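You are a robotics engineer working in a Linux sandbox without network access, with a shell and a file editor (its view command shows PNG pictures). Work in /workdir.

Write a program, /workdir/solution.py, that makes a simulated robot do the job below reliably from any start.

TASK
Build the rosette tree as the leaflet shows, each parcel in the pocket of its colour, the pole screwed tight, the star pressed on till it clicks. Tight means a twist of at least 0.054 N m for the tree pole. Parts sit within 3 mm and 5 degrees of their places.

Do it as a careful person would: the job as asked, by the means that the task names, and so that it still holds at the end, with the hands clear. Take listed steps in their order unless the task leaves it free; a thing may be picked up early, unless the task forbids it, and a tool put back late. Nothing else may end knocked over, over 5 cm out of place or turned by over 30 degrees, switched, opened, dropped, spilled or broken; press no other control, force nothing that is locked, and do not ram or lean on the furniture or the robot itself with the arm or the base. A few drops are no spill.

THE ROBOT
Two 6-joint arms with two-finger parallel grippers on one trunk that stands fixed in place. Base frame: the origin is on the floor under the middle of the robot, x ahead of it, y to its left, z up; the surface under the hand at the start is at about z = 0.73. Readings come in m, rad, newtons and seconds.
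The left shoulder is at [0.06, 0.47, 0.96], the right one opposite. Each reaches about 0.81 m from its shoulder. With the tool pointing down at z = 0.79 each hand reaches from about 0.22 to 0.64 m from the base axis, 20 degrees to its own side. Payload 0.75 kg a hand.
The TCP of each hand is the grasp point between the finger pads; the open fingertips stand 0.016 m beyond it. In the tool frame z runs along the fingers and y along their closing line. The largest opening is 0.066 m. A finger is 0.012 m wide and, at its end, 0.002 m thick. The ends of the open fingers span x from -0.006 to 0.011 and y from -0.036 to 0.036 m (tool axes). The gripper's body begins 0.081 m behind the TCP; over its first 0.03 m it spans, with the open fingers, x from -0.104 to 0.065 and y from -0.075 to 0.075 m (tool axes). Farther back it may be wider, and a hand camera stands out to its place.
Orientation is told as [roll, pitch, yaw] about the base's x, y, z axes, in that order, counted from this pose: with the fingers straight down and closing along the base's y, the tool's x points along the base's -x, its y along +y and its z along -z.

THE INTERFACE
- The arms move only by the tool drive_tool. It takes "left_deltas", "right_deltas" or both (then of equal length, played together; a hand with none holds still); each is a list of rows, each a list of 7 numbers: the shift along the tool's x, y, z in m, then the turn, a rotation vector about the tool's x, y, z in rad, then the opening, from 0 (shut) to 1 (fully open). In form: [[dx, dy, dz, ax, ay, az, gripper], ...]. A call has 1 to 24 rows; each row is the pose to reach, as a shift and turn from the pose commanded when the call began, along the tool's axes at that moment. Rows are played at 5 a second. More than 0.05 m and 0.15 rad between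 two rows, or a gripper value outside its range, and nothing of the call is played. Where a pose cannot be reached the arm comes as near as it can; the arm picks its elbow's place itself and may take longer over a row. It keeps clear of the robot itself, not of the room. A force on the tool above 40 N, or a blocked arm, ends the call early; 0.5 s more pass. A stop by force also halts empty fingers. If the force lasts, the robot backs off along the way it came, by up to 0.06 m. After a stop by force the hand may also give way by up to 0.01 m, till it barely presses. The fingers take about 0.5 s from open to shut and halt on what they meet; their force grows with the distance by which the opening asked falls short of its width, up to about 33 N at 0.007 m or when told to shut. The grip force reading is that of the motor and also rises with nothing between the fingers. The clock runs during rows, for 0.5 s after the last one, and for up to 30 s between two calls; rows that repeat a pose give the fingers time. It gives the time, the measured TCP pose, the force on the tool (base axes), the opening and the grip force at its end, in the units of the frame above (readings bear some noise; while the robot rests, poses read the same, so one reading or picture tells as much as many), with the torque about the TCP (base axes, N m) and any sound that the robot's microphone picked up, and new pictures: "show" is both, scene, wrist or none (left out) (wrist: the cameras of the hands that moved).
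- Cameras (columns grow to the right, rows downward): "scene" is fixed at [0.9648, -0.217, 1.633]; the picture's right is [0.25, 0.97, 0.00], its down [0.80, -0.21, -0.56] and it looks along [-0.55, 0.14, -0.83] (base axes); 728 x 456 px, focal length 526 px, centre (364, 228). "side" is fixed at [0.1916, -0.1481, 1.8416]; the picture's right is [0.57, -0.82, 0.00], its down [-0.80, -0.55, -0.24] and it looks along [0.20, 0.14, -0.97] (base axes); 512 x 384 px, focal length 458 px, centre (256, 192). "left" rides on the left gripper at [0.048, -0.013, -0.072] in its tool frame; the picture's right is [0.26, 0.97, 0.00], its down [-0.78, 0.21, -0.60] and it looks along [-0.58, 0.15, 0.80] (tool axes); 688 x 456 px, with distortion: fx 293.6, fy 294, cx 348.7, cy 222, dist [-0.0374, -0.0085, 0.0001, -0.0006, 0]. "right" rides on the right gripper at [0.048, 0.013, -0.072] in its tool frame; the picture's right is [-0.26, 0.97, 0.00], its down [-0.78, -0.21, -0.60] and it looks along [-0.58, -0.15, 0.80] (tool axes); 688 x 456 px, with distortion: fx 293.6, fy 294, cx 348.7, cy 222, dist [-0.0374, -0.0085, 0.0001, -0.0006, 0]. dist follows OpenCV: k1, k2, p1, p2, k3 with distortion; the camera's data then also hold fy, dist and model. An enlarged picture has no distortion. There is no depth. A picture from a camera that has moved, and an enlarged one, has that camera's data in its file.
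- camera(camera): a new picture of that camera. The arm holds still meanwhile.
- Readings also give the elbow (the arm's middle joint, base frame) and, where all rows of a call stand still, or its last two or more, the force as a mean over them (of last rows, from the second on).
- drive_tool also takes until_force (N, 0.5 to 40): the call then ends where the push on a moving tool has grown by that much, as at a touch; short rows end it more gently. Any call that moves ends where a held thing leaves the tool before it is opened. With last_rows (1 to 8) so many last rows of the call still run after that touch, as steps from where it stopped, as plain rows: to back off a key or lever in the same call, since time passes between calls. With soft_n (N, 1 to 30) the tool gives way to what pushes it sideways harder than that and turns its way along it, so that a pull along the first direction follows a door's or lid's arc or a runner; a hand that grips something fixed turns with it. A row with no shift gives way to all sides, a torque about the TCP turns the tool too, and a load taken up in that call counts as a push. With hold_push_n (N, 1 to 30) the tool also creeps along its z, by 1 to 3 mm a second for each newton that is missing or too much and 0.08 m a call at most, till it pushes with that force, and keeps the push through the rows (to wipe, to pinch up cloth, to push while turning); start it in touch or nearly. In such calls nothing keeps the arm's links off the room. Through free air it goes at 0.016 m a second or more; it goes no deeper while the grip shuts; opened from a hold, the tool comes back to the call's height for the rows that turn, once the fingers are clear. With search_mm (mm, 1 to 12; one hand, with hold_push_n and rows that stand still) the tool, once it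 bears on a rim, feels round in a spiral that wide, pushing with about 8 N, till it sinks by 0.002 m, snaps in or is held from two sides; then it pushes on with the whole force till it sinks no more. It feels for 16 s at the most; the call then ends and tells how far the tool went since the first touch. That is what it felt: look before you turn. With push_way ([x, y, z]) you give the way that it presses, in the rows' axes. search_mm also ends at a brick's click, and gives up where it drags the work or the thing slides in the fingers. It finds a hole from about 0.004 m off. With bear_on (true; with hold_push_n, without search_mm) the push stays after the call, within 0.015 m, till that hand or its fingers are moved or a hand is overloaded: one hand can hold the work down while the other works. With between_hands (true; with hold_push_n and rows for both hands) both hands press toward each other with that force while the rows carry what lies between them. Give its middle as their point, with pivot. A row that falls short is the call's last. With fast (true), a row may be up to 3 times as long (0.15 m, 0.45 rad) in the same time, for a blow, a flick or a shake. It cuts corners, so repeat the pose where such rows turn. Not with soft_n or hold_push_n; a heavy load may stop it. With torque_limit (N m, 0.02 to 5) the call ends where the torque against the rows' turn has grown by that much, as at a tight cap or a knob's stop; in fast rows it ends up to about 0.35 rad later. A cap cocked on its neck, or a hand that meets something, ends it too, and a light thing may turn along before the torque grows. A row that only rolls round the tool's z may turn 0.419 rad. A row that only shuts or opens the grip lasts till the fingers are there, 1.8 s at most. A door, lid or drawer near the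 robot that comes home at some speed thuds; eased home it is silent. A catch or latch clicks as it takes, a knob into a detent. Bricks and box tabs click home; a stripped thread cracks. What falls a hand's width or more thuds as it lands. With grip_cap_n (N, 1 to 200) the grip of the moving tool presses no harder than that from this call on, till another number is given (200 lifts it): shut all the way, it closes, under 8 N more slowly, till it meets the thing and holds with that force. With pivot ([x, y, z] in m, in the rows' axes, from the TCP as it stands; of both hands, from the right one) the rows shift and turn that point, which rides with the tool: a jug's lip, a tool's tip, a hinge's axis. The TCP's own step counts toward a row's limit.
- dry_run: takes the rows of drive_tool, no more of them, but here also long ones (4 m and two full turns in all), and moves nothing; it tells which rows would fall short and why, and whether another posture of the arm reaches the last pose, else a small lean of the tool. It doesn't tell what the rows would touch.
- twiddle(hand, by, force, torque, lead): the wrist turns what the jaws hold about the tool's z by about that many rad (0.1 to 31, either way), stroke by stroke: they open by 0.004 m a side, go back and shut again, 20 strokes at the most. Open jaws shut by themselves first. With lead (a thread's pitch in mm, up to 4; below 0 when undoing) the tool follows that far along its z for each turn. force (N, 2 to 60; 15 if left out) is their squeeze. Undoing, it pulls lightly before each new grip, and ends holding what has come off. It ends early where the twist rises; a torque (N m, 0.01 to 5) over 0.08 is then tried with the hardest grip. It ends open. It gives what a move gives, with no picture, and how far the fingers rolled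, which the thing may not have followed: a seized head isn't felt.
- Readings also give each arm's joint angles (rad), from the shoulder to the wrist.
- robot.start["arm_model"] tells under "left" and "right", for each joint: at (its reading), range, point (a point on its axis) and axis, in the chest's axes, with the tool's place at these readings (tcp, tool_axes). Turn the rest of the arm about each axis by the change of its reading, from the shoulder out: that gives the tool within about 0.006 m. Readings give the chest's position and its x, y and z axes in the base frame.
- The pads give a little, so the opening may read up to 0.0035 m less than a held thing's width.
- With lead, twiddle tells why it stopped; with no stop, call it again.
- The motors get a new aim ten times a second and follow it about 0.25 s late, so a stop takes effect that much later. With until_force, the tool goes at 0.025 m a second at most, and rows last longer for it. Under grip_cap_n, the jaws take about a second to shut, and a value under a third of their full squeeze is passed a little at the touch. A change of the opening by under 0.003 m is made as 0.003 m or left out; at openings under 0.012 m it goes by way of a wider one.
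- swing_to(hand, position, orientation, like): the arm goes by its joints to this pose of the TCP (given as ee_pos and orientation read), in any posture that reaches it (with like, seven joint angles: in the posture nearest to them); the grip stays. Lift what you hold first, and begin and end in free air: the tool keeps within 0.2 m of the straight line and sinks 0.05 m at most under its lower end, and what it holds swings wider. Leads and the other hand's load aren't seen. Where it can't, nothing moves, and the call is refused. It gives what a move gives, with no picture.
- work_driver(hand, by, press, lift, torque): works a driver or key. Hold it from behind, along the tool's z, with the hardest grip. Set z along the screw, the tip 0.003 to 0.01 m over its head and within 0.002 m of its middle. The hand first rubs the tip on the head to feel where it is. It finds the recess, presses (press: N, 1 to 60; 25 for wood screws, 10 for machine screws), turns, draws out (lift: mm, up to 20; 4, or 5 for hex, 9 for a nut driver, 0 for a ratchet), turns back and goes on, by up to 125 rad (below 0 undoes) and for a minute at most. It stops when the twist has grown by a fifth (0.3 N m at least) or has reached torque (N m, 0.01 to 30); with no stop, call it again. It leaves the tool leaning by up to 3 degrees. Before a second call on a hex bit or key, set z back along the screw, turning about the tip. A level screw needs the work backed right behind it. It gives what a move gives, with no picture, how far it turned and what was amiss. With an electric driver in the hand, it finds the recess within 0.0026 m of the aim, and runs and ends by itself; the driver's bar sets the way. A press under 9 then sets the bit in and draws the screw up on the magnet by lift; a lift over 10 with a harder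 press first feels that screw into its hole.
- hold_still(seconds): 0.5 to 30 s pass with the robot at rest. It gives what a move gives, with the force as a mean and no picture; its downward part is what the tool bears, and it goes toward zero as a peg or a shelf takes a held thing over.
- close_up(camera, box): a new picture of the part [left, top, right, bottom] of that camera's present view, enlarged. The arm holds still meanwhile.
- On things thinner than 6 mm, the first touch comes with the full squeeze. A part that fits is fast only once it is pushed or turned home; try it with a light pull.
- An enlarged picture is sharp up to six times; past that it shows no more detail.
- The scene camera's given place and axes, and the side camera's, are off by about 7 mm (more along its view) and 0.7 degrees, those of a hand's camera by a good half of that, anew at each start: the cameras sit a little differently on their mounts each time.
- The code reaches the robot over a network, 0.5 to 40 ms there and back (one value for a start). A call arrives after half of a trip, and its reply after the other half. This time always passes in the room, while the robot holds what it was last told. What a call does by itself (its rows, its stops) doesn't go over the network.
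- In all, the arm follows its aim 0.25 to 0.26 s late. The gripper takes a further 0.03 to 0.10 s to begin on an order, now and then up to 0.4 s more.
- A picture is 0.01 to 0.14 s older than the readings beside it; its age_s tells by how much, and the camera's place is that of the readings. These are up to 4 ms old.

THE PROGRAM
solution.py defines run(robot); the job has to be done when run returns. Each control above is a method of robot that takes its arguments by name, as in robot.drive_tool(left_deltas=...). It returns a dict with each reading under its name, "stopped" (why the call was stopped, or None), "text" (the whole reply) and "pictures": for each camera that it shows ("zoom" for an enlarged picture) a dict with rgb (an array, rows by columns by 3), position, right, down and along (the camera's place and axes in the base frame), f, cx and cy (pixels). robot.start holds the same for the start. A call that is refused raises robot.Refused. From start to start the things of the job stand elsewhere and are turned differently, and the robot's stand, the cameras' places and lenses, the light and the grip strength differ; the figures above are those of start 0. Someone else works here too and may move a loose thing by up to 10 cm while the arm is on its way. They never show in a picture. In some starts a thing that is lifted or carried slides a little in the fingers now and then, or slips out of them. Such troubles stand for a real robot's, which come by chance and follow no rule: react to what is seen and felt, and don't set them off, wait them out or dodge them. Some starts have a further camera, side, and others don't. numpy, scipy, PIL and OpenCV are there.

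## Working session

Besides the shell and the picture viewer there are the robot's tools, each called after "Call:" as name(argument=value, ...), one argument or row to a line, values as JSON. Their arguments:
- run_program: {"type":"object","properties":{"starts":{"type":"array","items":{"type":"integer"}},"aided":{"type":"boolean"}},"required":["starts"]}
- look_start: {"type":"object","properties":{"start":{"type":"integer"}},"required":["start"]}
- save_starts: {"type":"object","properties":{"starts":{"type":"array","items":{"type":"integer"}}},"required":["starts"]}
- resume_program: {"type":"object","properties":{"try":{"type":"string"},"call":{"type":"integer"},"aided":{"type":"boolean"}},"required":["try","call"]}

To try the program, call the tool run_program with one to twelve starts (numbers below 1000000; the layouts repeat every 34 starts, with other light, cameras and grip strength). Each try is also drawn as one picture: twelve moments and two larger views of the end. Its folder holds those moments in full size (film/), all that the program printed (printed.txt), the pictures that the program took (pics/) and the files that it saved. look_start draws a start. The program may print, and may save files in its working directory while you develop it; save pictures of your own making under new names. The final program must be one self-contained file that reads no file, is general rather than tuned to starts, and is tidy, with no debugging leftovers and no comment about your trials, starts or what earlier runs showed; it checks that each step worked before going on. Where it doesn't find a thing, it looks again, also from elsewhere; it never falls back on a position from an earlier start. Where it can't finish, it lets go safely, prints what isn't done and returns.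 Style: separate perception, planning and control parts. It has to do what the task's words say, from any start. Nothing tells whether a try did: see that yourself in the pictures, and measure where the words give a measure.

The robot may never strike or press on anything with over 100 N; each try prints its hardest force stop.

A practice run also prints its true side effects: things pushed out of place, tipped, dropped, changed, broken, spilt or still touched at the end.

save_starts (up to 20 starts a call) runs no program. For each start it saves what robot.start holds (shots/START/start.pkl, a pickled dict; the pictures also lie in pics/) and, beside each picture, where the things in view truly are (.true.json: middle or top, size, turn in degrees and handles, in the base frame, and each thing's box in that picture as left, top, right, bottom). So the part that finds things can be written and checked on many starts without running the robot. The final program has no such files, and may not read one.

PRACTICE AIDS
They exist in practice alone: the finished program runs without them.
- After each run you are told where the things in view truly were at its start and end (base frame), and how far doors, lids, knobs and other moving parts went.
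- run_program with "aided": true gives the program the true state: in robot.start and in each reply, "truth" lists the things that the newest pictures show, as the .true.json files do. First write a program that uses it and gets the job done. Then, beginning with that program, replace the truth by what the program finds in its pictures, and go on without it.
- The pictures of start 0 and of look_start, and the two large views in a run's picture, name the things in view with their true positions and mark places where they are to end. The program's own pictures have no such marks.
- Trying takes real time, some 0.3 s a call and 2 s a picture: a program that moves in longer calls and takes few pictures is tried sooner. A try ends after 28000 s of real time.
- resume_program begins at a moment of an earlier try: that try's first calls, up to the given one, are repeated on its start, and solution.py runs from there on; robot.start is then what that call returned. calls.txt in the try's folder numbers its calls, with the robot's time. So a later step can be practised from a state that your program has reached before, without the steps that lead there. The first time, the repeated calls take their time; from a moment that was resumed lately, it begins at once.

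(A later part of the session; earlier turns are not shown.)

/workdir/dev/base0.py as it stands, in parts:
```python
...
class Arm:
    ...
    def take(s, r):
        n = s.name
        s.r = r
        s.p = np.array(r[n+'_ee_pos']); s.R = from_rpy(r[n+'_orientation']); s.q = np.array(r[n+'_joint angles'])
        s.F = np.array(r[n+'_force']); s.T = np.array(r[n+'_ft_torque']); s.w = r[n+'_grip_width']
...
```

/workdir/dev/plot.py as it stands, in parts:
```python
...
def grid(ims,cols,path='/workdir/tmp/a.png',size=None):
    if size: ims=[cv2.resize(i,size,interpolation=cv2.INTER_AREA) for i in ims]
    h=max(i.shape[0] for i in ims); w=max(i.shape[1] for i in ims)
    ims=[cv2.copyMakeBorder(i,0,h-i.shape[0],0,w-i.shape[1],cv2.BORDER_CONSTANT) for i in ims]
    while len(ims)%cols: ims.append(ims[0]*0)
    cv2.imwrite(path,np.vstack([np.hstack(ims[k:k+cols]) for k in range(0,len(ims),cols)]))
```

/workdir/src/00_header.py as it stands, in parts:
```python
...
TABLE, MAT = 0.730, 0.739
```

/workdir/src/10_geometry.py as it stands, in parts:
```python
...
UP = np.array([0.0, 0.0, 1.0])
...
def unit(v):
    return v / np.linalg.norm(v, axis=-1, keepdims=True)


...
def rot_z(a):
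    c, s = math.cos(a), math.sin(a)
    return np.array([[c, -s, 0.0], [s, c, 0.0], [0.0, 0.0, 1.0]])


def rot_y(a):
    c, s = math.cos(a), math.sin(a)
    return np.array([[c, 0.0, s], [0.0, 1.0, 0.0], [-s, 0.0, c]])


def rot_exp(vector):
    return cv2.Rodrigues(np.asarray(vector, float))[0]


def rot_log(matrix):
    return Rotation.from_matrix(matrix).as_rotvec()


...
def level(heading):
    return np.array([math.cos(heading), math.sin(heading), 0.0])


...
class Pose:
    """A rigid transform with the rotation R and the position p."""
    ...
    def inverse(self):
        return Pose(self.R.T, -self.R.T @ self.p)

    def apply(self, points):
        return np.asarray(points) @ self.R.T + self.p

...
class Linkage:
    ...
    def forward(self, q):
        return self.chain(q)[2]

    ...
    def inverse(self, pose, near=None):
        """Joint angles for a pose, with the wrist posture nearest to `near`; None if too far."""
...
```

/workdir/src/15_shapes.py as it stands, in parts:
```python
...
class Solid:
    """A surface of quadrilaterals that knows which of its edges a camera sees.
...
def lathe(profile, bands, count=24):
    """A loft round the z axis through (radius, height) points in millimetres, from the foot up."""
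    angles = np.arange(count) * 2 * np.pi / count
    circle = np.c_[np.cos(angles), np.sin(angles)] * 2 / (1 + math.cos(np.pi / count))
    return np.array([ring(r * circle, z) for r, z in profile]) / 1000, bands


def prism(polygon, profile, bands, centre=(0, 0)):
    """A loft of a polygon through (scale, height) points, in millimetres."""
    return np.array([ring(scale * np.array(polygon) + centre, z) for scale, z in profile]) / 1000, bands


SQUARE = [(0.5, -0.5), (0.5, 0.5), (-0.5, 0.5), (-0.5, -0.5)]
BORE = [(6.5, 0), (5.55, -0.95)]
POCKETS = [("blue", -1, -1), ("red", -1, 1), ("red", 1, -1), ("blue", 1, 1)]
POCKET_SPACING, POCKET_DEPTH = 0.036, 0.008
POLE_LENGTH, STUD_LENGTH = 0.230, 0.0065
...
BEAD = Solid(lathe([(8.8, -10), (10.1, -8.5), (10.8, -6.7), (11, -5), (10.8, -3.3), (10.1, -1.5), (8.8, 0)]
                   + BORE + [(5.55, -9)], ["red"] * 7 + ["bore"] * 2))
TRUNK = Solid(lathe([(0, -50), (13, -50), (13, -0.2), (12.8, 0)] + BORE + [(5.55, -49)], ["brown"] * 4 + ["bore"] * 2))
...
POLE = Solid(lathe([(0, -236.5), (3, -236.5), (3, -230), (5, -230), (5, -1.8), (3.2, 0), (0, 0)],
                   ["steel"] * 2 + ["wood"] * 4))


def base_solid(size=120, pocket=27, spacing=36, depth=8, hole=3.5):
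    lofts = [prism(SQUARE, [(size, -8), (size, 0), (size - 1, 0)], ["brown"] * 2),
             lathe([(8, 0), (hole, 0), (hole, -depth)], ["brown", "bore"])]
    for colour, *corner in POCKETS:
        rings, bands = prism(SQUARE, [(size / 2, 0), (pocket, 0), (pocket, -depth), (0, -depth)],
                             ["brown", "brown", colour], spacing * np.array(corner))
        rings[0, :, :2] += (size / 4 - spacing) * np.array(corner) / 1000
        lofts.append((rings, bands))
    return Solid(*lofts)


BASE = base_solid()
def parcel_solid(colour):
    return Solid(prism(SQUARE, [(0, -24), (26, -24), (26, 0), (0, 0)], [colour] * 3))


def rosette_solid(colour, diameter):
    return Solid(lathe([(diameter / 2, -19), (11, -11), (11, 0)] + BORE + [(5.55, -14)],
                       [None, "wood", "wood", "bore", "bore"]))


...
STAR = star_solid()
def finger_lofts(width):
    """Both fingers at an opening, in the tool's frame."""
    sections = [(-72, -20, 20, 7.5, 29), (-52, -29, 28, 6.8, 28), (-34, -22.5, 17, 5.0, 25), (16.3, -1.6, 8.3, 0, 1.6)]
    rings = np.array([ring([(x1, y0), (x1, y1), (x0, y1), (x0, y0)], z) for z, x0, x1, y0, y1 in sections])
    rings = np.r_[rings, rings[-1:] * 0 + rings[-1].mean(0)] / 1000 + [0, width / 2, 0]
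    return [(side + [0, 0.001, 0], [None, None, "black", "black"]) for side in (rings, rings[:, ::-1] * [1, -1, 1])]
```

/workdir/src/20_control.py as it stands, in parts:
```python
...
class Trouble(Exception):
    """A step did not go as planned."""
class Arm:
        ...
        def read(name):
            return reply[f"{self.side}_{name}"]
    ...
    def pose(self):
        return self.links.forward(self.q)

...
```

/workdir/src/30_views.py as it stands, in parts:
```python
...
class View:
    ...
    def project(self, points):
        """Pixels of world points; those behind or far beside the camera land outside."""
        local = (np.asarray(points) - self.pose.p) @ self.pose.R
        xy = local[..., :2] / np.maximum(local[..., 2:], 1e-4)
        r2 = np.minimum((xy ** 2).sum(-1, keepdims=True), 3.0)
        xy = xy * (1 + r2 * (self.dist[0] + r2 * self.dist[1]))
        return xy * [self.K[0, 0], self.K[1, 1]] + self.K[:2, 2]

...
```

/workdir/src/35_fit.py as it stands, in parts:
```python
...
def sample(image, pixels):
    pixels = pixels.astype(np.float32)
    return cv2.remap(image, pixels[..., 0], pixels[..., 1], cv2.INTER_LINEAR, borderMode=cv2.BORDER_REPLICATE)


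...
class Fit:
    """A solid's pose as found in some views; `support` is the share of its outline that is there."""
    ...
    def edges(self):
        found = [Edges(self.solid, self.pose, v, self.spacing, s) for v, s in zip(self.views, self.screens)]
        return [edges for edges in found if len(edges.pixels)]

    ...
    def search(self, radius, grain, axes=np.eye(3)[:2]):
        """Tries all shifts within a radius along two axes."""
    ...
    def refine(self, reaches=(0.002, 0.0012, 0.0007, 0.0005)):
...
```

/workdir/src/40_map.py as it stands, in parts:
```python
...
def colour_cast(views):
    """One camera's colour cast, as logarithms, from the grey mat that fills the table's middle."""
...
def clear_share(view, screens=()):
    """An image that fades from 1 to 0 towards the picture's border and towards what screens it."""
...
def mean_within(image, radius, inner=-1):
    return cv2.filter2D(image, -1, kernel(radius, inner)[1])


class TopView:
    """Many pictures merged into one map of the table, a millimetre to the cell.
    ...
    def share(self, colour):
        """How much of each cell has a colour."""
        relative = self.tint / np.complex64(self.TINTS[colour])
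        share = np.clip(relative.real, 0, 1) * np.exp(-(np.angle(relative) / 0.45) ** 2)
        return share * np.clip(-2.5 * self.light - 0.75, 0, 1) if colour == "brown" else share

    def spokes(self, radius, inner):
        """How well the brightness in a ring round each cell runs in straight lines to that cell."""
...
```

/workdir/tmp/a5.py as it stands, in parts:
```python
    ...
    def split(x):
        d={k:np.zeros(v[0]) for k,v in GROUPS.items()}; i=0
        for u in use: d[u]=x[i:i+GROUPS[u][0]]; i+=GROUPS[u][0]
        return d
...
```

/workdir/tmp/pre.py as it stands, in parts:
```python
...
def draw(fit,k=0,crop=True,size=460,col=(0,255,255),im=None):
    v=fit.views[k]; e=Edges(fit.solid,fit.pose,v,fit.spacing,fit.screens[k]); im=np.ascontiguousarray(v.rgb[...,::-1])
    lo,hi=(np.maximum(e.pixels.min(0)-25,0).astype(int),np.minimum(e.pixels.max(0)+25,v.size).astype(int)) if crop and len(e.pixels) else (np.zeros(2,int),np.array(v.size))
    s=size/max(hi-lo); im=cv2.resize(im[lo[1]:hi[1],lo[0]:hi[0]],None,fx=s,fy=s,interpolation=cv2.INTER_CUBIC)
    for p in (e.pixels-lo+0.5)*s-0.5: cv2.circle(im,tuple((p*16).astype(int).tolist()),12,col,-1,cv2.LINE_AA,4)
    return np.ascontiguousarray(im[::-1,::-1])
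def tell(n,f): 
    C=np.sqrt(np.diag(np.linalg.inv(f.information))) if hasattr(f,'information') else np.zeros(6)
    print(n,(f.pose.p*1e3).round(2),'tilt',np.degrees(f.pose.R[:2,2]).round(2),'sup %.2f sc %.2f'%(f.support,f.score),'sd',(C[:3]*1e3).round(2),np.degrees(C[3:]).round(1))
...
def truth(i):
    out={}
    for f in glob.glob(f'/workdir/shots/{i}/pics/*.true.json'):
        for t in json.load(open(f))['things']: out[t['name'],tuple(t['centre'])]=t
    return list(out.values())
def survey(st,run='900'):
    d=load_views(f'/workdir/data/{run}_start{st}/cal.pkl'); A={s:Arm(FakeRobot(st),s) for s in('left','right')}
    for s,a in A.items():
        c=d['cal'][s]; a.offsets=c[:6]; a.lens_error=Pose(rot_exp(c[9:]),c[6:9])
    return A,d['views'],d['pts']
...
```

```bash
cd /workdir && cat > src/42_parts.py <<'E'
# =============================================================================================
# The parts and where they are believed to be
# =============================================================================================

class Part:
    """A loose part; `middle` is the point on its axis that is seen as its middle from above.

    `rests` are its ways to lie on a level surface: a rotation and the height of the middle.
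    `wobble` is how far it may tilt from them.
    """

    def __init__(self, kind, colour, solid, radius, middle, rests, wobble=0.004, size=""):
        self.kind, self.colour, self.solid, self.radius = kind, colour, solid, radius
        self.middle, self.rests, self.wobble = np.array([0, 0, middle]), rests, wobble
        self.name = f"{size} {colour} {kind}".strip()
        self.pose, self.spread, self.placed = None, None, False

    @property
    def centre(self):
        return self.pose.apply(self.middle)


def turned_rests(rotation, height, period):
    return [(rot_z(a) @ rotation, height) for a in np.arange(0, period - 0.01, np.pi / 12)]


def parts_in_order():
    """The loose parts in the order of the leaflet."""
    upright = np.eye(3)
    parts = [Part("parcel", colour, parcel_solid(colour), 0.0184, -0.012, turned_rests(upright, 0.012, np.pi / 2))
             for colour in ("blue", "blue", "red", "red")]
    parts.append(Part("pole", "wooden", POLE, 0.014, -0.22, [(upright, 0.016)], 0.04))
    parts.append(Part("trunk", "brown", TRUNK, 0.013, -0.025,
                      [(upright, 0.025)] + turned_rests(rot_y(np.pi / 2), 0.013, np.pi)))
    for k, size in enumerate(["giant", "huge", "large", "medium", "small", "little", "tiny"]):
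        colour, diameter = ["green", "cream"][k % 2], 136 - 14.4 * k
        parts.append(Part("rosette", colour, rosette_solid(colour, diameter), diameter / 2000, -0.017,
                          [(upright, 0.007 - 0.0006 * k)], size=size))
        parts.append(Part("bead", "red", BEAD, 0.011, -0.005, [(upright, 0.005)]))
    parts[-1] = Part("star", "gold", STAR, 0.013, 0.008, turned_rests(rot_y(np.pi / 2 + 0.14), 0.0087, 2 * np.pi)
                     + turned_rests(upright, 0.012, np.pi), 0.1)
    return parts


class Scene:
    """The workplace: the mat's corners, the leaflet, base and cup, small fixed posts, and the parts."""

    def __init__(self):
        self.mat = self.leaflet = self.base = self.cup = None
        self.posts, self.parts = [], parts_in_order()

    def loose(self):
        return [part for part in self.parts if not part.placed]

    def beyond_mat(self, point):
        """How far a point lies outside the mat, and the way out across the nearest edge."""
        outside = np.r_[self.mat[0] - point[:2], point[:2] - self.mat[1]]
        return outside.max(), level([np.pi, -np.pi / 2, 0, np.pi / 2][outside.argmax()])

    def resting_poses(self, part, xy):
        """The ways in which a part can lie at a place, flat or leaning on the mat's edge, with their spreads."""
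        beyond, out = self.beyond_mat(xy)
        foot, slack = part.radius if part.kind == "rosette" else min(0.9 * part.radius, 0.013), 0.004
        tilts = np.linspace(1.0, math.asin((MAT - TABLE) / (2 * foot)), 100)
        for rotation, height in part.rests:
            ways = [(MAT, 0.0)] * int(beyond < slack) + [(TABLE, 0.0)] * int(beyond > foot - slack)
            overhangs = (MAT - TABLE) / np.tan(tilts) - foot * np.cos(tilts) + height * np.sin(tilts)
            if -slack < beyond < overhangs[-1] + slack:
                leaning = np.interp(beyond + slack * np.array([-1, 0, 1]), np.maximum.accumulate(overhangs), tilts)
                ways += [(TABLE + foot * math.sin(tilt), tilt) for tilt in leaning]
            for floor, tilt in ways:
                R, wobble = rot_exp(np.cross(UP, out) * tilt) @ rotation, part.wobble + tilt ** 2 / 2
                yield (Pose(R, np.r_[xy, floor + height * math.cos(tilt)] - R @ part.middle),
                       [0.006, 0.006, 0.004, wobble, wobble, 0.3])
E
python3 - <<'E'
import re
p='/workdir/src/15_shapes.py'; s=open(p).read()
s=s.replace('''def base_solid(''','''LEAFLET = Solid(prism([(0, -215), (4, -215), (4, 215), (0, 215)], [(1, 0), (1, 330), (0.9, 331)], ["paper"] * 2))


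def base_solid(''').replace('["wood"] * 4))\n\n\nLEAFLET','["wood"] * 4))\nLEAFLET')
open(p,'w').write(s)
E
cat > src/45_finder.py <<'E'
# =============================================================================================
# Perception: finding things
# =============================================================================================

def find_leaflet(points):
    """The pose of the middle of the leaflet's foot, from the many features on its sloping face."""
    points = points[(points[:, 2] > MAT + 0.05) & (points[:, 0] > 0.5) & (points[:, 0] < 0.95)]
    if len(points) < 30:
        raise Trouble("the leaflet is not in sight")
    trios = points[np.random.default_rng(0).integers(len(points), size=(200, 3))]
    normals = unit(np.cross(trios[:, 1] - trios[:, 0], trios[:, 2] - trios[:, 0]) + 1e-12)
    near = np.abs(points @ normals.T - (trios[:, 0] * normals).sum(1)) < 0.003
    face = points[near[:, near.sum(0).argmax()]]
    middle = face.mean(0)
    behind = np.linalg.svd(face - middle, full_matrices=False)[2][2]
    behind *= -np.sign(behind[2])
    across = unit(np.cross(UP, behind))
    upward = np.cross(behind, across)
    middle += across * np.percentile((face - middle) @ across, [0.5, 99.5]).mean()
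    return Pose(np.c_[behind, across, upward], middle - upward * (middle[2] - MAT) / upward[2])


def best_fit(solid, views, guesses, reach, screens=()):
    """The best supported fit of a solid that starts from one of several poses with their spreads."""
    fits = [Fit(solid, views, pose, spread, 0.002, screens).search(reach, 0.002) for pose, spread in guesses]
    fits = sorted(fits, key=lambda fit: -fit.score)[:4]
    return max((fit.refine((0.003, 0.002, 0.0012, 0.0008)) for fit in fits), key=lambda fit: fit.support)


class Finder:
    """Finds things in a set of wide pictures: by colour on maps first, then by their edges."""

    ORDER = ["rosette", "star", "parcel", "trunk", "bead", "pole"]

    def __init__(self, scene, views, casts, screens):
        self.scene, self.layers, self.screens = scene, [], screens
        for view in views:
            logarithm = np.log(view.rgb.astype(np.float32) + 6) - casts[view.side]
            logarithm -= np.percentile(logarithm[::4, ::4].mean(2)[clear_share(view)[::4, ::4] > 0], 70)
            self.layers.append((view, logarithm, clear_share(view, screens)))
        self.low, self.high = (TopView(self.layers, height) for height in (0.743, 0.758))
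        self.open = (self.low.seen & self.high.seen).astype(np.uint8)

    def views_of(self, point, count=4):
        """The views that show a point best."""
        def merit(layer):
            view, _, clear = layer
            return sample(clear, view.project(point)[None, None])[0, 0] / np.linalg.norm(point - view.pose.p)
        return [layer[0] for layer in sorted(self.layers, key=merit)[::-1][:count] if merit(layer) > 0]

    def strike_out(self, solid, pose, margin=3):
        """Keeps further finds away from the place of a known thing."""
        outline = cv2.convexHull(TopView.cell(pose.apply(solid.quads.reshape(-1, 3)))[:, ::-1].astype(np.int32))
        cv2.fillConvexPoly(self.open, outline, 0)
        cv2.polylines(self.open, [outline], True, 0, 2 * margin)

    def peaks(self, score, least, count=5):
        """The places of the highest scores where nothing has been found yet."""
        score = np.where(self.open, score, 0)
        for _ in range(count):
            cell = np.unravel_index(score.argmax(), score.shape)
            if score[cell] < least:
                break
            yield TopView.place(cell)
            cv2.circle(score, (int(cell[1]), int(cell[0])), 12, 0, -1)

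    def find_mat(self):
        """The corners of the rectangle that holds most grey and least wood."""
        grey = 1 - 2 * np.clip(self.low.share("wood") + self.low.share("brown"), 0, 1)
        grey = np.where(self.low.seen & (self.low.light > -0.45), grey, 0)
        ends = [(200, 450), (300, 900)]
        for axis in (1, 0, 1):
            running = np.cumsum(np.take(grey, range(*ends[1 - axis]), 1 - axis).sum(1 - axis))
            last = (running - np.minimum.accumulate(running)).argmax()
            ends[axis] = running[:last].argmin(), last
        return TopView.place(np.array(ends).T + 0.5)

    def find_base(self):
        """The base's pose, turned so that its pockets' colours are those of POCKETS."""
        shares = {colour: self.high.share(colour) for colour in ("brown", "red", "blue")}
        for xy in self.peaks(cv2.blur(np.maximum.reduce(list(shares.values())), (120, 120)), 0.4):
            guesses = [(Pose(R, np.r_[xy, height]), [0.006] * 3 + [0.02, 0.02, 0.3])
                       for R, height in turned_rests(rot_z(-np.pi / 4), MAT + 0.021, np.pi / 2)]
            fit = best_fit(BASE, self.views_of(guesses[0][0].p, 6), guesses, 0.01)
            if fit.support > 0.5:
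                def agreement(pose):
                    return sum(mean_within(shares[colour], 8)[tuple(TopView.cell(pose.apply(place)))]
                               for colour, place in POCKETS)
                return max((fit.pose @ Pose(rot_z(a)) for a in (0, np.pi / 2)), key=agreement)
        raise Trouble("the base is not in sight")

    def likeness(self, part):
        """A map of how much each cell looks like the middle of a part, and the least that counts."""
        size = part.radius * 1000
        if part.kind == "rosette":
            green = self.low.share("green")
            if part.colour == "green":
                return mean_within(green, size - 2, 14) - mean_within(green, size + 8, size + 2), 0.65
            return self.low.spokes(size - 4, 15) - self.low.spokes(size + 3, size - 3) / 2 - mean_within(green, size), 0.3
        tint, inner, outer, least = {"parcel": (part.colour, 15, 22, 0.25), "star": ("gold", 7, 14, 0.3),
                                     "trunk": ("brown", 12, 28, 0.4), "bead": ("red", 11, 16, 0.2),
                                     "pole": ("wood", 13, 22, 0.3)}[part.kind]
        shares = [top.share(tint) for top in (self.low, self.high)]
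        if part.kind == "parcel":
            shares = [cv2.morphologyEx(shares[1], cv2.MORPH_CLOSE, np.ones((7, 7)))]
        return np.maximum.reduce([mean_within(s, inner) - mean_within(s, outer + 6, outer) for s in shares]), least

    def find(self, part):
        """Sets a part's pose, or None where the pictures do not show it."""
        part.pose = None
        for xy in self.peaks(*self.likeness(part)):
            guesses = list(self.scene.resting_poses(part, xy))
            views = self.views_of(guesses[0][0].apply(part.solid.quads.mean((0, 1))))
            fit = best_fit(part.solid, views, guesses, 0.008, self.screens)
            part.debug = fit
            if fit.support > 0.42:
                part.pose, part.spread = fit.pose, np.diag(fit.prior) ** -0.5
                return self.strike_out(part.solid, part.pose)

    def find_parts(self):
        self.strike_out(BASE, self.scene.base, 10)
        for part in sorted(self.scene.loose(), key=lambda part: self.ORDER.index(part.kind)):
            self.find(part)

    def find_posts(self):
        """Small wooden things on the mat that are no parts of the tree."""
        wood = self.high.share("wood")
        return [xy for xy in self.peaks(mean_within(wood, 4) - 2 * mean_within(wood, 14, 8), 0.25)
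                if self.scene.beyond_mat(xy)[0] < 0]
E
python3 - <<'E'
p='/workdir/src/15_shapes.py'; s=open(p).read()
s=s.replace('''POCKETS = [("blue", -1, -1), ("red", -1, 1), ("red", 1, -1), ("blue", 1, 1)]
POCKET_SPACING, POCKET_DEPTH = 0.036, 0.008''','''POCKETS = [(colour, np.array([0.036 * x, 0.036 * y, -0.008]))
           for colour, x, y in [("blue", 1, 1), ("blue", -1, -1), ("red", 1, -1), ("red", -1, 1)]]''')
a=s.index('def base_solid'); b=s.index('BASE = ')
s=s[:a]+'''def base_solid(size=120, pocket=27, hole=3.5):
    lofts = [prism(SQUARE, [(size, -8), (size, 0), (size - 1, 0)], ["brown"] * 2),
             lathe([(8, 0), (hole, 0), (hole, -8)], ["brown", "bore"])]
    for colour, floor in POCKETS:
        rings, bands = prism(SQUARE, [(size / 2, 0), (pocket, 0), (pocket, -8), (0, -8)],
                             ["brown", "brown", colour], 1000 * floor[:2])
        rings[0, :, :2] += np.sign(floor[:2]) * size / 4000 - floor[:2]
        lofts.append((rings, bands))
    return Solid(*lofts)


'''+s[b:]
open(p,'w').write(s)
E
cat > tmp/d2.py <<'E'
exec(open('tmp/pre.py').read())
def scene_of(st,run='900'):
    A,V,pts=survey(st,run); S=Scene(); S.leaflet=find_leaflet(pts)
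    casts={s:colour_cast([v for v in V if v.side==s]) for s in A}
    F=Finder(S,V,casts,[(LEAFLET,S.leaflet)]); S.mat=F.find_mat(); S.base=F.find_base(); F.find_parts(); S.posts=F.find_posts()
    return A,V,S,F
if __name__=='__main__' and sys.argv[0].endswith('d2.py'):
  for st in map(int,sys.argv[1:]):
    t=time.time(); A,V,S,F=scene_of(st); T=truth(st); out=[]
    print(st,'%.0fs'%(time.time()-t),'base',S.base.p.round(3),'yaw %.1f'%np.degrees(np.arctan2(S.base.R[1,0],S.base.R[0,0])),'posts',[(p-S.base.p[:2]).round(3) for p in S.posts])
    for p in S.parts:
        if p.pose is None: out.append('\n  !!%s MISSING\n'%p.name); continue
        c=[t for t in T if p.kind in t['name'] and (p.kind!='rosette' or t['name']==p.name) and (p.kind!='parcel' or p.colour in t['name'])]; tilt=np.degrees(np.arccos(p.pose.R[2,2]))
        d=min([(np.hypot(*(np.array(t['centre'][:2])-p.centre[:2]))*1e3,t['tilt']) for t in c],default=(-1,-1))
        out.append('%s:%.2f/%.0fmm'%(p.name.split()[0][:4]+p.kind[0],p.debug.support,d[0])+('/t%.0f(%d)'%(tilt,d[1]) if tilt>2 or d[1]>0 else ''))
    print('   ',' '.join(out))
E
python3 tmp/d2.py 0 2 3 7 15 16 17 18
```

```text
0 7s base [ 0.525 -0.062  0.758] yaw 0.1 posts [array([-0.154, -0.163]), array([ 0.125, -0.029]), array([ 0.123, -0.041]), array([-0.212,  0.002]), array([ 0.101, -0.073])]
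    bluep:0.87/4mm bluep:0.83/4mm redp:0.82/4mm redp:0.82/4mm woodp:0.68/-1mm browt:0.84/3mm gianr:0.87/3mm redb:0.71/4mm huger:0.52/4mm redb:0.74/4mm largr:0.82/4mm redb:0.72/5mm medir:0.58/4mm redb:0.70/198mm smalr:0.61/4mm/t11(10) redb:0.69/4mm littr:0.50/4mm/t9(9) redb:0.73/4mm tinyr:0.71/-1mm/t21(-1) golds:0.66/-1mm/t101(-1)
2 7s base [ 0.523 -0.01   0.759] yaw 0.2 posts [array([ 0.122, -0.012]), array([ 0.121, -0.024]), array([-0.198,  0.001]), array([-0.218, -0.151]), array([ 0.116, -0.035])]
    bluep:0.85/1mm bluep:0.83/1mm redp:0.86/1mm redp:0.86/2mm woodp:0.65/-1mm browt:0.76/0mm gianr:0.82/1mm redb:0.68/100mm huger:0.51/1mm redb:0.66/1mm largr:0.87/1mm redb:0.69/1mm/t40(33) medir:0.54/1mm redb:0.59/1mm smalr:0.76/2mm redb:0.59/1mm littr:0.64/1mm redb:0.55/1mm tinyr:0.77/-1mm golds:0.70/-1mm/t97(-1)
3 7s base [ 0.521 -0.011  0.761] yaw -0.1 posts [array([-0.154, -0.153]), array([ 0.12 , -0.016]), array([ 0.118, -0.028]), array([-0.219,  0.138]), array([-0.175, -0.024])]
    bluep:0.89/1mm bluep:0.86/1mm redp:0.87/1mm redp:0.77/1mm woodp:0.69/-1mm browt:0.86/2mm gianr:0.91/2mm/t7(7) redb:0.76/1mm huger:0.58/2mm redb:0.54/2mm/t54(47) largr:0.85/1mm redb:0.73/2mm medir:0.55/2mm redb:0.76/1mm smalr:0.81/2mm redb:0.64/263mm littr:0.56/3mm/t9(11) redb:0.57/2mm tinyr:0.74/-1mm/t14(-1) golds:0.73/-1mm/t99(-1)
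7 7s base [ 0.524 -0.211  0.762] yaw 0.0 posts [array([-0.153, -0.157]), array([ 0.119, -0.097]), array([-0.115,  0.047]), array([-0.172, -0.051])]
    bluep:0.78/3mm bluep:0.71/3mm redp:0.87/3mm redp:0.78/3mm woodp:0.62/-1mm browt:0.82/3mm gianr:0.86/3mm redb:0.69/3mm huger:0.46/2mm/t8(8) redb:0.60/3mm largr:0.75/3mm redb:0.74/3mm/t62(31) medir:0.54/2mm redb:0.67/72mm smalr:0.67/3mm/t11(11) redb:0.66/3mm littr:0.64/2mm redb:0.64/3mm tinyr:0.64/-1mm golds:0.61/-1mm/t96(-1)
15 7s base [ 0.518 -0.061  0.765] yaw 0.1 posts [array([-0.152, -0.162]), array([ 0.117, -0.038]), array([ 0.114, -0.05 ])]
    bluep:0.82/4mm bluep:0.80/4mm redp:0.89/3mm redp:0.88/4mm woodp:0.68/-1mm browt:0.82/5mm gianr:0.61/2mm redb:0.71/3mm huger:0.58/4mm redb:0.51/4mm largr:0.86/4mm redb:0.70/3mm medir:0.59/5mm redb:0.46/250mm smalr:0.83/4mm redb:0.69/4mm littr:0.54/6mm/t15(14) redb:0.56/5mm tinyr:0.66/-1mm/t13(-1) golds:0.70/-1mm/t97(-1)
16 7s base [ 0.479 -0.061  0.758] yaw -0.2 posts [array([-0.153, -0.159]), array([-0.177, -0.053]), array([ 0.126, -0.215]), array([-0.175, -0.013]), array([ 0.101, -0.038])]
    bluep:0.84/6mm bluep:0.80/6mm redp:0.81/7mm redp:0.79/7mm woodp:0.70/-1mm browt:0.86/7mm gianr:0.85/8mm redb:0.70/7mm huger:0.55/5mm/t9(8) redb:0.61/6mm largr:0.80/6mm redb:0.67/7mm/t44(40) medir:0.64/7mm redb:0.62/109mm/t0(40) smalr:0.75/6mm redb:0.61/7mm littr:0.66/7mm 
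  !!red bead MISSING
 tinyr:0.73/-1mm golds:0.77/-1mm/t98(-1)
17 7s base [ 0.519 -0.116  0.764] yaw -0.7 posts [array([-0.155, -0.158]), array([ 0.117, -0.057]), array([-0.178, -0.046]), array([-0.069,  0.097]), array([-0.065,  0.124])]
    bluep:0.86/6mm bluep:0.83/4mm redp:0.88/5mm redp:0.89/5mm woodp:0.65/-1mm browt:0.81/7mm gianr:0.60/10mm redb:0.73/5mm huger:0.55/11mm redb:0.73/8mm largr:0.73/7mm redb:0.75/3mm medir:0.55/5mm redb:0.70/5mm smalr:0.83/10mm redb:0.69/227mm littr:0.60/2mm redb:0.61/6mm tinyr:0.78/-1mm golds:0.71/-1mm/t97(-1)
18 7s base [0.566 0.034 0.759] yaw -0.5 posts [array([-0.159, -0.154]), array([ 0.117, -0.044])]
    bluep:0.86/6mm bluep:0.88/8mm redp:0.87/8mm redp:0.84/7mm woodp:0.49/-1mm browt:0.82/7mm gianr:0.84/7mm redb:0.72/7mm huger:0.46/11mm redb:0.73/6mm largr:0.82/10mm redb:0.71/235mm medir:0.62/6mm redb:0.72/5mm smalr:0.60/11mm/t8(8) redb:0.71/6mm littr:0.67/4mm redb:0.67/6mm tinyr:0.78/-1mm golds:0.69/-1mm/t97(-1)
```

```bash
cd /workdir && cat > tmp/d3.py <<'E'
exec(open('tmp/pre.py').read())
import copy
def fingers(arm,views):
    st=[]
    for v in views:
        w=copy.copy(v); w.pose=arm.links.forward(v.motor).inverse()@v.read; w.screens=[]; st.append(w)
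    S=Solid(*finger_lofts(0.066))
    fits=[Fit(S,st,Pose(None,[0,0,z]),[0.006]*3+[0.005]*3,0.002).search(0.012,0.001) for z in np.arange(-0.012,0.0121,0.003)]
    return max(fits,key=lambda f:f.score).refine((0.002,0.0012,0.0007,0.0005))
for st in (0,2,3,7,15,16,17,18):
    A,V,pts=survey(st)
    for s,a in A.items():
        t=time.time(); f=fingers(a,[v for v in V if v.side==s][::2]); print(st,s,(-f.pose.p*1e3).round(1),np.degrees(rot_log(f.pose.R)).round(2),'BA',(a.lens_error.p*1e3).round(1),np.degrees(rot_log(a.lens_error.R)).round(2),'diff',((a.lens_error.p+f.pose.p)*1e3).round(1),'sup %.2f %.1fs'%(f.support,time.time()-t))
E
python3 tmp/d3.py
```

```text
0 left [-0.8  2.3  2.7] [ 0.02 -0.69 -0.21] BA [-1.5  1.1  0.5] [-0.03  0.12  0.  ] diff [-0.6 -1.3 -2.1] sup 0.61 1.0s
0 right [-2.9  2.4  0.8] [-0.13 -0.64 -0.08] BA [-1.6  2.3 -1. ] [-0.13 -0.13  0.  ] diff [ 1.3 -0.1 -1.8] sup 0.58 1.0s
2 left [1.5 7.1 5.9] [-0.12 -0.68  0.11] BA [1.5 6.7 2.5] [0.29 0.04 0.  ] diff [-0.  -0.4 -3.4] sup 0.59 0.9s
2 right [-1.8  1.3 -7.3] [ 0.2  -0.34 -0.09] BA [-0.9  0.8 -8.7] [-0.12 -0.3   0.  ] diff [ 0.9 -0.5 -1.5] sup 0.59 0.9s
3 left [ 6.5  0.2 -4.5] [-0.01 -0.37 -0.02] BA [ 7.1 -0.1 -6.7] [-0.27 -0.34  0.  ] diff [ 0.6 -0.3 -2.2] sup 0.65 1.0s
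3 right [-2.5  4.9  1.6] [-0.06 -0.47  0.51] BA [ 0.   3.9 -0.8] [ 0.38 -0.08  0.  ] diff [ 2.5 -1.  -2.4] sup 0.47 0.9s
7 left [2.4 0.3 5.5] [ 0.09 -0.71 -0.04] BA [2.1 0.2 1.8] [-0.33  0.11  0.  ] diff [-0.2 -0.1 -3.7] sup 0.64 1.0s
7 right [ 2.7  1.6 -1.2] [ 0.24 -0.63  0.26] BA [ 2.8  0.6 -5. ] [-0.05  0.13  0.  ] diff [ 0.1 -1.  -3.9] sup 0.46 1.0s
15 left [-2.1  2.7 -0.7] [-0.14 -0.79  0.19] BA [-1.6  2.6 -4. ] [-0.14 -0.07  0.  ] diff [ 0.5 -0.1 -3.4] sup 0.66 1.0s
15 right [ 1.8  1.4 -4.5] [-0.04 -0.63 -0.04] BA [ 3.4  0.1 -7.1] [-0.2   0.07  0.  ] diff [ 1.5 -1.3 -2.5] sup 0.55 0.9s
16 left [-1.3  2.9  7.3] [-0.03 -0.79 -0.19] BA [-0.5  2.6  5.8] [ 0.12 -0.04  0.  ] diff [ 0.7 -0.4 -1.6] sup 0.65 0.9s
16 right [-7.6  2.9  2.6] [ 0.13 -0.4  -0.16] BA [-5.3  2.3  0.9] [-0.23  0.27  0.  ] diff [ 2.3 -0.6 -1.7] sup 0.39 1.0s
17 left [ 5.2 -0.7 -4.1] [-0.15 -0.65 -0.02] BA [ 6.7 -0.2 -7.1] [-0.31  0.48  0.  ] diff [ 1.4  0.6 -3. ] sup 0.55 1.0s
17 right [-0.3  6.1  1. ] [-0.   -0.53  0.11] BA [ 2.3  5.  -1.1] [-0.35 -0.23  0.  ] diff [ 2.6 -1.2 -2. ] sup 0.57 1.0s
18 left [ 2.6 -0.2 -2.8] [ 0.11 -0.6   0.13] BA [ 2.7 -1.2 -4.8] [-0.25 -0.03  0.  ] diff [ 0.1 -1.  -2. ] sup 0.67 1.0s
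18 right [-0.1  2.   3.9] [-0.15 -0.81  0.14] BA [1.2 2.2 1.3] [0.24 0.42 0.  ] diff [ 1.3  0.2 -2.6] sup 0.50 1.0s
```

```bash
cd /workdir && cat > tmp/d4.py <<'E'
exec(open('tmp/d2.py').read())
ims=[]
A,V,S,F=scene_of(7)
p=[p for p in S.parts if p.kind=='bead' and p.pose.R[2,2]<0.9][0]; print(p.centre,S.beyond_mat(p.centre),p.pose.R[:,2])
for k in range(4): ims.append(draw(p.debug,k,size=300))
PEG=Solid(lathe([(0,-12),(4.5,-12),(4.5,0),(0,0)],['w']*3))
xy=S.posts[0]; f=best_fit(PEG,F.views_of(np.r_[xy,0.75]),[(Pose(None,np.r_[xy,z]),[.005]*3+[.004]*3) for z in(0.745,0.75,0.755,0.76)],0.006); tell('peg',f); print(S.base.p)
for k in range(4): ims.append(draw(f,k,size=300))
A,V,S,F=scene_of(16)
p=[p for p in S.parts if p.pose is None][0]; L,least=F.likeness(p)
for t in truth(16):
    if 'bead' in t['name']: c=TopView.cell(t['centre']); print(t['centre'],t['tilt'],L[c[0]-10:c[0]+10,c[1]-10:c[1]+10].max())
print([p.centre.round(3) for p in S.parts if p.kind=='bead' and p.pose is not None])
for xy in F.peaks(L,0.1):
    g=list(S.resting_poses(p,xy)); f=best_fit(p.solid,F.views_of(np.r_[xy,0.74]),g,0.008); tell(str(xy),f)
    if len(ims)<12:
        for k in range(4): ims.append(draw(f,k,size=300))
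grid(ims,4)
E
python3 tmp/d4.py
```

```text
[0.4324 0.1444 0.7391] (np.float64(0.00988765491377927), array([0., 1., 0.])) [0.2308 0.8503 0.473 ]
peg [ 374.8  -371.72  750.16] tilt [-0. -0.] sup 0.67 sc 0.44 sd [0.49 0.5  0.91] [0.2 0.2 0.2]
[ 0.5242 -0.2112  0.7618]
[0.417, 0.339, 0.735] 0 0.60543734
[0.263, 0.102, 0.744] 0 0.86397105
[0.281, 0.309, 0.735] 0 0.55292684
[0.241, -0.013, 0.741] 40 0.79077566
[0.362, -0.06, 0.744] 0 0.81872195
[array([0.27 , 0.102, 0.742]), array([ 0.368, -0.06 ,  0.743]), array([ 0.248, -0.013,  0.739]), array([ 0.261, -0.121,  0.743]), array([0.424, 0.34 , 0.732])]
[ 0.859 -0.53 ] [ 854.91 -531.03  738.33] tilt [-0. -0.] sup 0.34 sc 0.30 sd [1.67 0.89 1.75] [ 0.2  0.2 15.6]
[ 0.859 -0.565] [ 851.94 -563.98  738.12] tilt [ 0. -0.] sup 0.19 sc 0.25 sd [2.03 1.21 1.44] [ 0.2  0.2 16.6]
[ 0.858 -0.577] [ 850.64 -576.35  738.86] tilt [0. 0.] sup 0.18 sc 0.26 sd [2.16 1.35 1.43] [ 0.2  0.2 16.6]
[ 0.859 -0.505] [ 858.66 -513.65  739.19] tilt [0. 0.] sup 0.26 sc 0.30 sd [1.71 0.75 1.39] [ 0.2  0.2 15.6]
[0.265 0.116] [265.7  107.66 749.68] tilt [-0.  0.] sup 0.23 sc 0.40 sd [0.27 0.36 0.41] [ 0.2  0.2 12.1]
```

View /workdir/tmp/a.png

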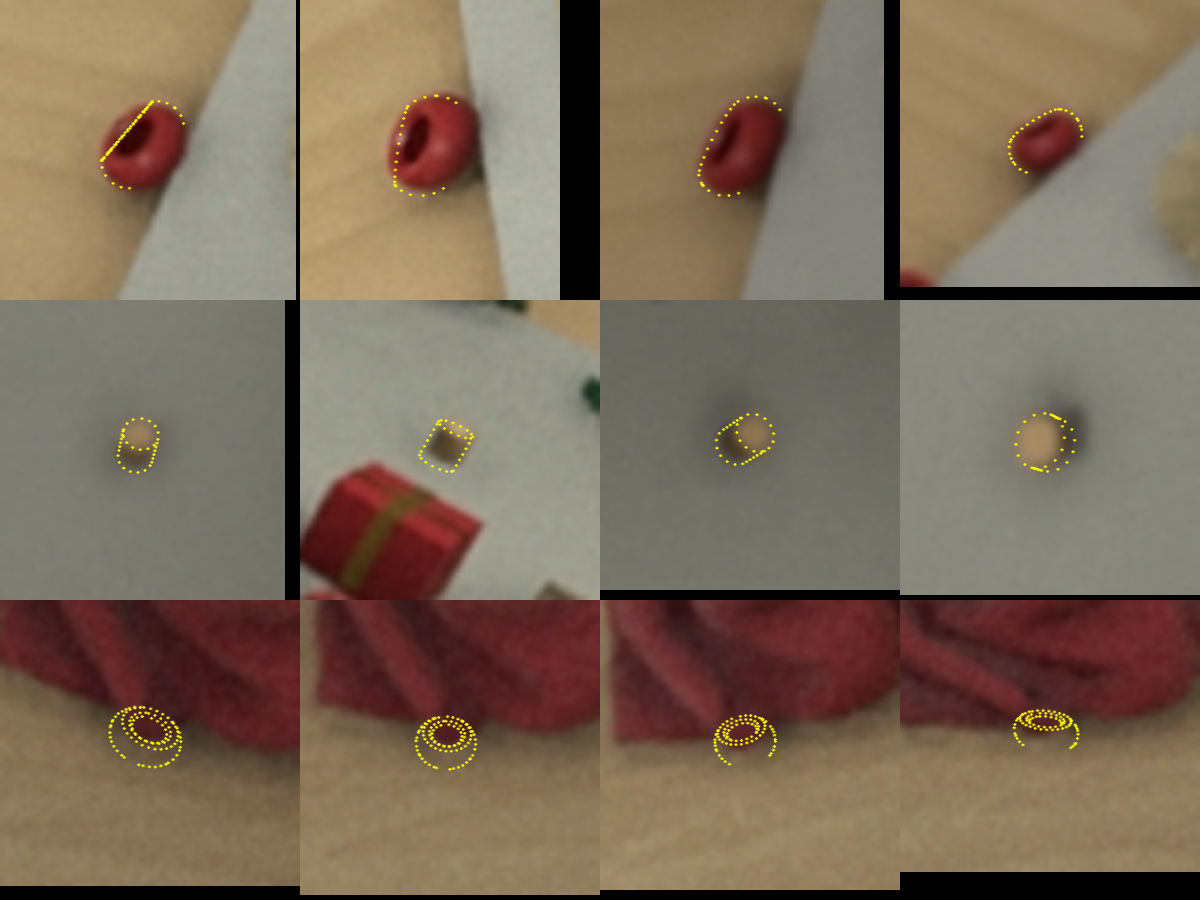

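```bash
cd /workdir && python3 - <<'E'
p='/workdir/src/15_shapes.py'; s=open(p).read()
a=s.index('BEAD = '); b=s.index('TRUNK = ')
s=s[:a]+'''BEAD = Solid(lathe([(5.55, -9.05), (6.5, -10), (8.8, -10), (10.1, -8.5), (10.8, -6.7), (11, -5), (10.8, -3.3),
                    (10.1, -1.5), (8.8, 0)] + BORE + [(5.55, -9.05)], ["bore"] + ["red"] * 8 + ["bore"] * 2))
'''+s[b:]
s=s.replace('LEAFLET = ','POST = Solid(lathe([(0, -9), (4, -9), (4, 0), (0, 0)], ["wood"] * 3))\nLEAFLET = ')
open(p,'w').write(s)
E
cat > tmp/d4.py <<'E'
exec(open('tmp/d2.py').read())
A,V,S,F=scene_of(16)
p=[p for p in S.parts if p.kind=='bead'][0]; L,least=F.likeness(p)
print([p.pose is None or p.centre.round(3) for p in S.parts if p.kind=='bead'])
grid([cv2.resize((np.clip(x,0,1)*255).astype(np.uint8)[::-1,::-1].copy(),None,fx=.6,fy=.6) for x in(L,F.open*1.0)],2)
E
python3 tmp/d4.py
```

```text
[array([0.27 , 0.102, 0.742]), array([ 0.368, -0.06 ,  0.743]), array([ 0.248, -0.014,  0.74 ]), array([ 0.261, -0.121,  0.743]), array([0.425, 0.34 , 0.731]), array([0.288, 0.309, 0.732])]
```

View /workdir/tmp/a.png

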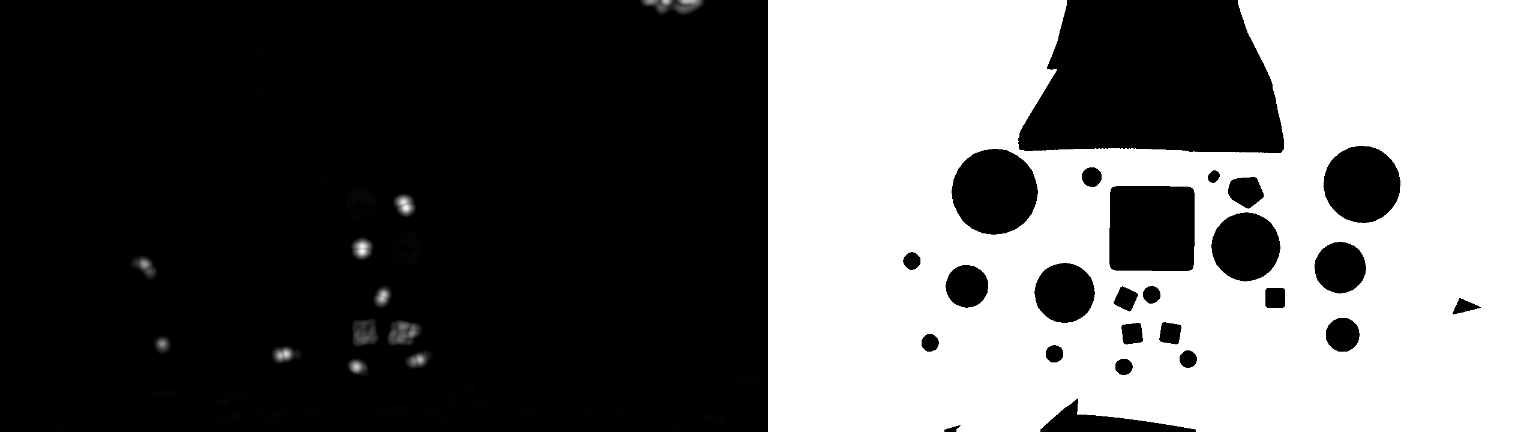

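```bash
cd /workdir && python3 - <<'E'
p='/workdir/src/45_finder.py'; s=open(p).read()
s=s.replace('''        self.low, self.high = (TopView(self.layers, height) for height in (0.743, 0.758))
        self.open = (self.low.seen & self.high.seen).astype(np.uint8)''','''        self.lowest, self.low, self.high = (TopView(self.layers, height) for height in (0.737, 0.746, 0.758))
        self.open = (self.lowest.seen & self.high.seen).astype(np.uint8)''')
s=s.replace('def peaks(self, score, least, count=5)','def peaks(self, score, least, count=12)')
a=s.index('        tint, inner, outer, least'); b=s.index('    def find(self')
s=s[:a]+'''        tint, inner, outer, least = {"parcel": (part.colour, 15, 22, 0.25), "star": ("gold", 7, 14, 0.3),
                                     "trunk": ("brown", 12, 28, 0.4), "bead": ("red", 11, 16, 0.2),
                                     "pole": ("wood", 13, 22, 0.3)}[part.kind]
        shares = [top.share(tint) for top in (self.low, self.lowest if part.kind == "bead" else self.high)]
        if part.kind == "parcel":
            shares = [cv2.morphologyEx(share, cv2.MORPH_CLOSE, np.ones((7, 7))) for share in shares]
        return np.maximum(*(mean_within(s, inner) - mean_within(s, outer + 6, outer) for s in shares)), least

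'''+s[b:]
a=s.index('    def find_posts')
s=s[:a]+'''    def find_posts(self):
        """The poses of small wooden pegs that stand on the mat."""
        wood, posts = self.low.share("wood"), []
        for xy in self.peaks(mean_within(wood, 4) - 2 * mean_within(wood, 14, 8), 0.25, 6):
            guess = Pose(None, np.r_[xy, MAT + 0.009])
            fit = best_fit(POST, self.views_of(guess.p), [(guess, [0.005] * 3 + [0.004] * 3)], 0.006, self.screens)
            print('post',(fit.pose.p-self.scene.base.p).round(3),round(fit.support,2),round(fit.score,2))
            posts += [fit.pose] * int(fit.support > 0.5)
        return posts
'''
open(p,'w').write(s)
p='/workdir/tmp/d2.py'; s=open(p).read()
s=s.replace("(p-S.base.p[:2])","(p.p-S.base.p)")
s+='''    P=[p for p in S.parts if p.pose is not None and p.pose.R[2,2]>0.9995 and p.kind!='pole']; X=np.array([[1,*(p.centre-S.base.p)[:2]] for p in P]); r=np.array([p.centre[2]-p.rests[0][1]-(MAT if S.beyond_mat(p.centre)[0]<0.004 else TABLE) for p in P])
    c=np.linalg.lstsq(X,r,rcond=None)[0]; print('   plane',(c*1e3).round(1),'base %.1f'%((S.base.p[2]-0.7597)*1e3),' '.join('%s%.1f'%(p.kind[0],e*1e3) for p,e in zip(P,r-X@c)))
'''
open(p,'w').write(s)
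E
python3 tmp/d2.py 0 2 3 7 15 16 17 18 | grep -v "^    blue"
```

```text
post [-0.15  -0.16  -0.011] 0.81 0.51
post [ 0.131 -0.109 -0.011] 0.23 0.19
post [-0.192 -0.021 -0.009] 0.37 0.47
post [ 0.102 -0.072 -0.01 ] 0.16 0.17
post [-0.35   0.277 -0.011] 0.17 0.24
0 9s base [ 0.525 -0.062  0.758] yaw 0.1 posts [array([-0.15 , -0.16 , -0.011])]
   plane [-2.9 -5.2  0.1] base -1.8 p-0.7 p0.4 p0.2 p0.4 t-0.7 r0.2 b0.9 r0.7 b0.4 r-0.1 b-1.8 r-0.9 b0.4 b0.2 b0.4
post [-0.214 -0.118 -0.008] 0.32 0.44
post [-0.234 -0.122 -0.01 ] 0.31 0.37
2 8s base [ 0.523 -0.01   0.759] yaw 0.2 posts []
   plane [-1.8 -5.3  0.9] base -0.8 p0.9 p-0.7 p-0.1 p-0.0 t-0.5 r0.7 b-0.1 r0.9 b0.1 r-0.0 r0.2 b0.5 r-0.4 b-0.8 r0.6 b-0.6 r-0.7
post [-0.15  -0.159 -0.012] 0.84 0.55
post [-0.209  0.102 -0.015] 0.37 0.42
post [-0.208  0.129 -0.014] 0.16 0.39
3 8s base [ 0.521 -0.011  0.761] yaw -0.1 posts [array([-0.15 , -0.159, -0.012])]
   plane [ 0.1 -2.2 -0.2] base 1.3 p-0.6 p-0.3 p-0.1 p-0.0 t-0.1 r0.4 b-1.1 r-0.1 b0.6 r0.2 b0.4 r-0.0 b0.3 b0.3
post [-0.15  -0.16  -0.012] 0.88 0.47
post [ 0.114 -0.097 -0.014] 0.07 0.12
post [-0.088  0.05  -0.013] 0.28 0.39
post [-0.224  0.111 -0.013] 0.21 0.48
7 8s base [ 0.524 -0.211  0.762] yaw 0.0 posts [array([-0.15 , -0.16 , -0.012])]
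   plane [ 0.8 -1.6  2.2] base 2.1 p-0.4 p0.5 p-0.5 p0.1 t0.0 r0.2 b-0.3 b-0.1 r0.5 b0.1 r0.2 b-0.4 r-0.2 b0.6 r-0.3
post [-0.15  -0.16  -0.014] 0.86 0.48
post [-0.204  0.019 -0.016] 0.27 0.42
post [-0.172 -0.174 -0.018] 0.13 0.39
post [-0.18  -0.169 -0.018] 0.25 0.42
post [-0.294  0.248 -0.018] 0.17 0.19
15 8s base [ 0.518 -0.061  0.765] yaw 0.1 posts [array([-0.15 , -0.16 , -0.014])]
   plane [ 3.3 -1.7 -3.4] base 5.8 p0.5 p0.7 p-0.8 p-0.1 t1.8 r-2.5 b-1.1 r0.1 b-0.5 r0.3 b-0.5 r2.4 b-0.0 r-0.9 b1.0 b-0.4
post [-0.151 -0.159 -0.01 ] 0.85 0.49
post [-0.174 -0.018 -0.01 ] 0.22 0.44
post [-0.159 -0.034 -0.012] 0.43 0.43
post [-0.175 -0.042 -0.01 ] 0.37 0.46
16 8s base [ 0.479 -0.061  0.758] yaw -0.2 posts [array([-0.151, -0.159, -0.01 ])]
   plane [-2.5 -5.2 -4.3] base -1.5 p-0.0 p1.0 p-0.5 p-0.4 t-0.5 r0.3 b0.3 r0.1 b0.6 r-0.8 b0.1 r0.1 b0.1 r-0.1 b-0.1 r-0.2
post [-0.152 -0.158 -0.014] 0.84 0.53
post [ 0.112 -0.116 -0.017] 0.15 0.13
post [-0.155 -0.036 -0.016] 0.23 0.41
17 8s base [ 0.519 -0.116  0.764] yaw -0.7 posts [array([-0.152, -0.158, -0.014])]
   plane [2.9 6.1 0.2] base 4.2 p-0.3 p0.5 p0.2 p-0.1 t0.3 r1.1 b0.1 r0.4 b-2.0 r0.2 b0.0 r-0.5 b0.5 r0.6 b0.5 r-0.8 b0.4 r-1.0
post [-0.152 -0.158 -0.011] 0.95 0.5
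post [-0.183 -0.718 -0.01 ] 0.31 0.39
post [-0.134 -0.713 -0.011] 0.35 0.41
post [-0.087 -0.713 -0.01 ] 0.33 0.39
post [ 0.129 -0.22  -0.011] 0.06 0.11
post [ 0.051 -0.714 -0.01 ] 0.4 0.44
18 7s base [0.566 0.034 0.759] yaw -0.5 posts [array([-0.152, -0.158, -0.011])]
   plane [-1.7 -3.5 -0.6] base -0.8 p-1.0 p0.1 p0.1 p0.4 t-0.8 r0.6 b0.0 b0.1 r-0.0 b0.2 r0.8 b-0.1 b-0.4 r-0.4 b0.7 r-0.3
```

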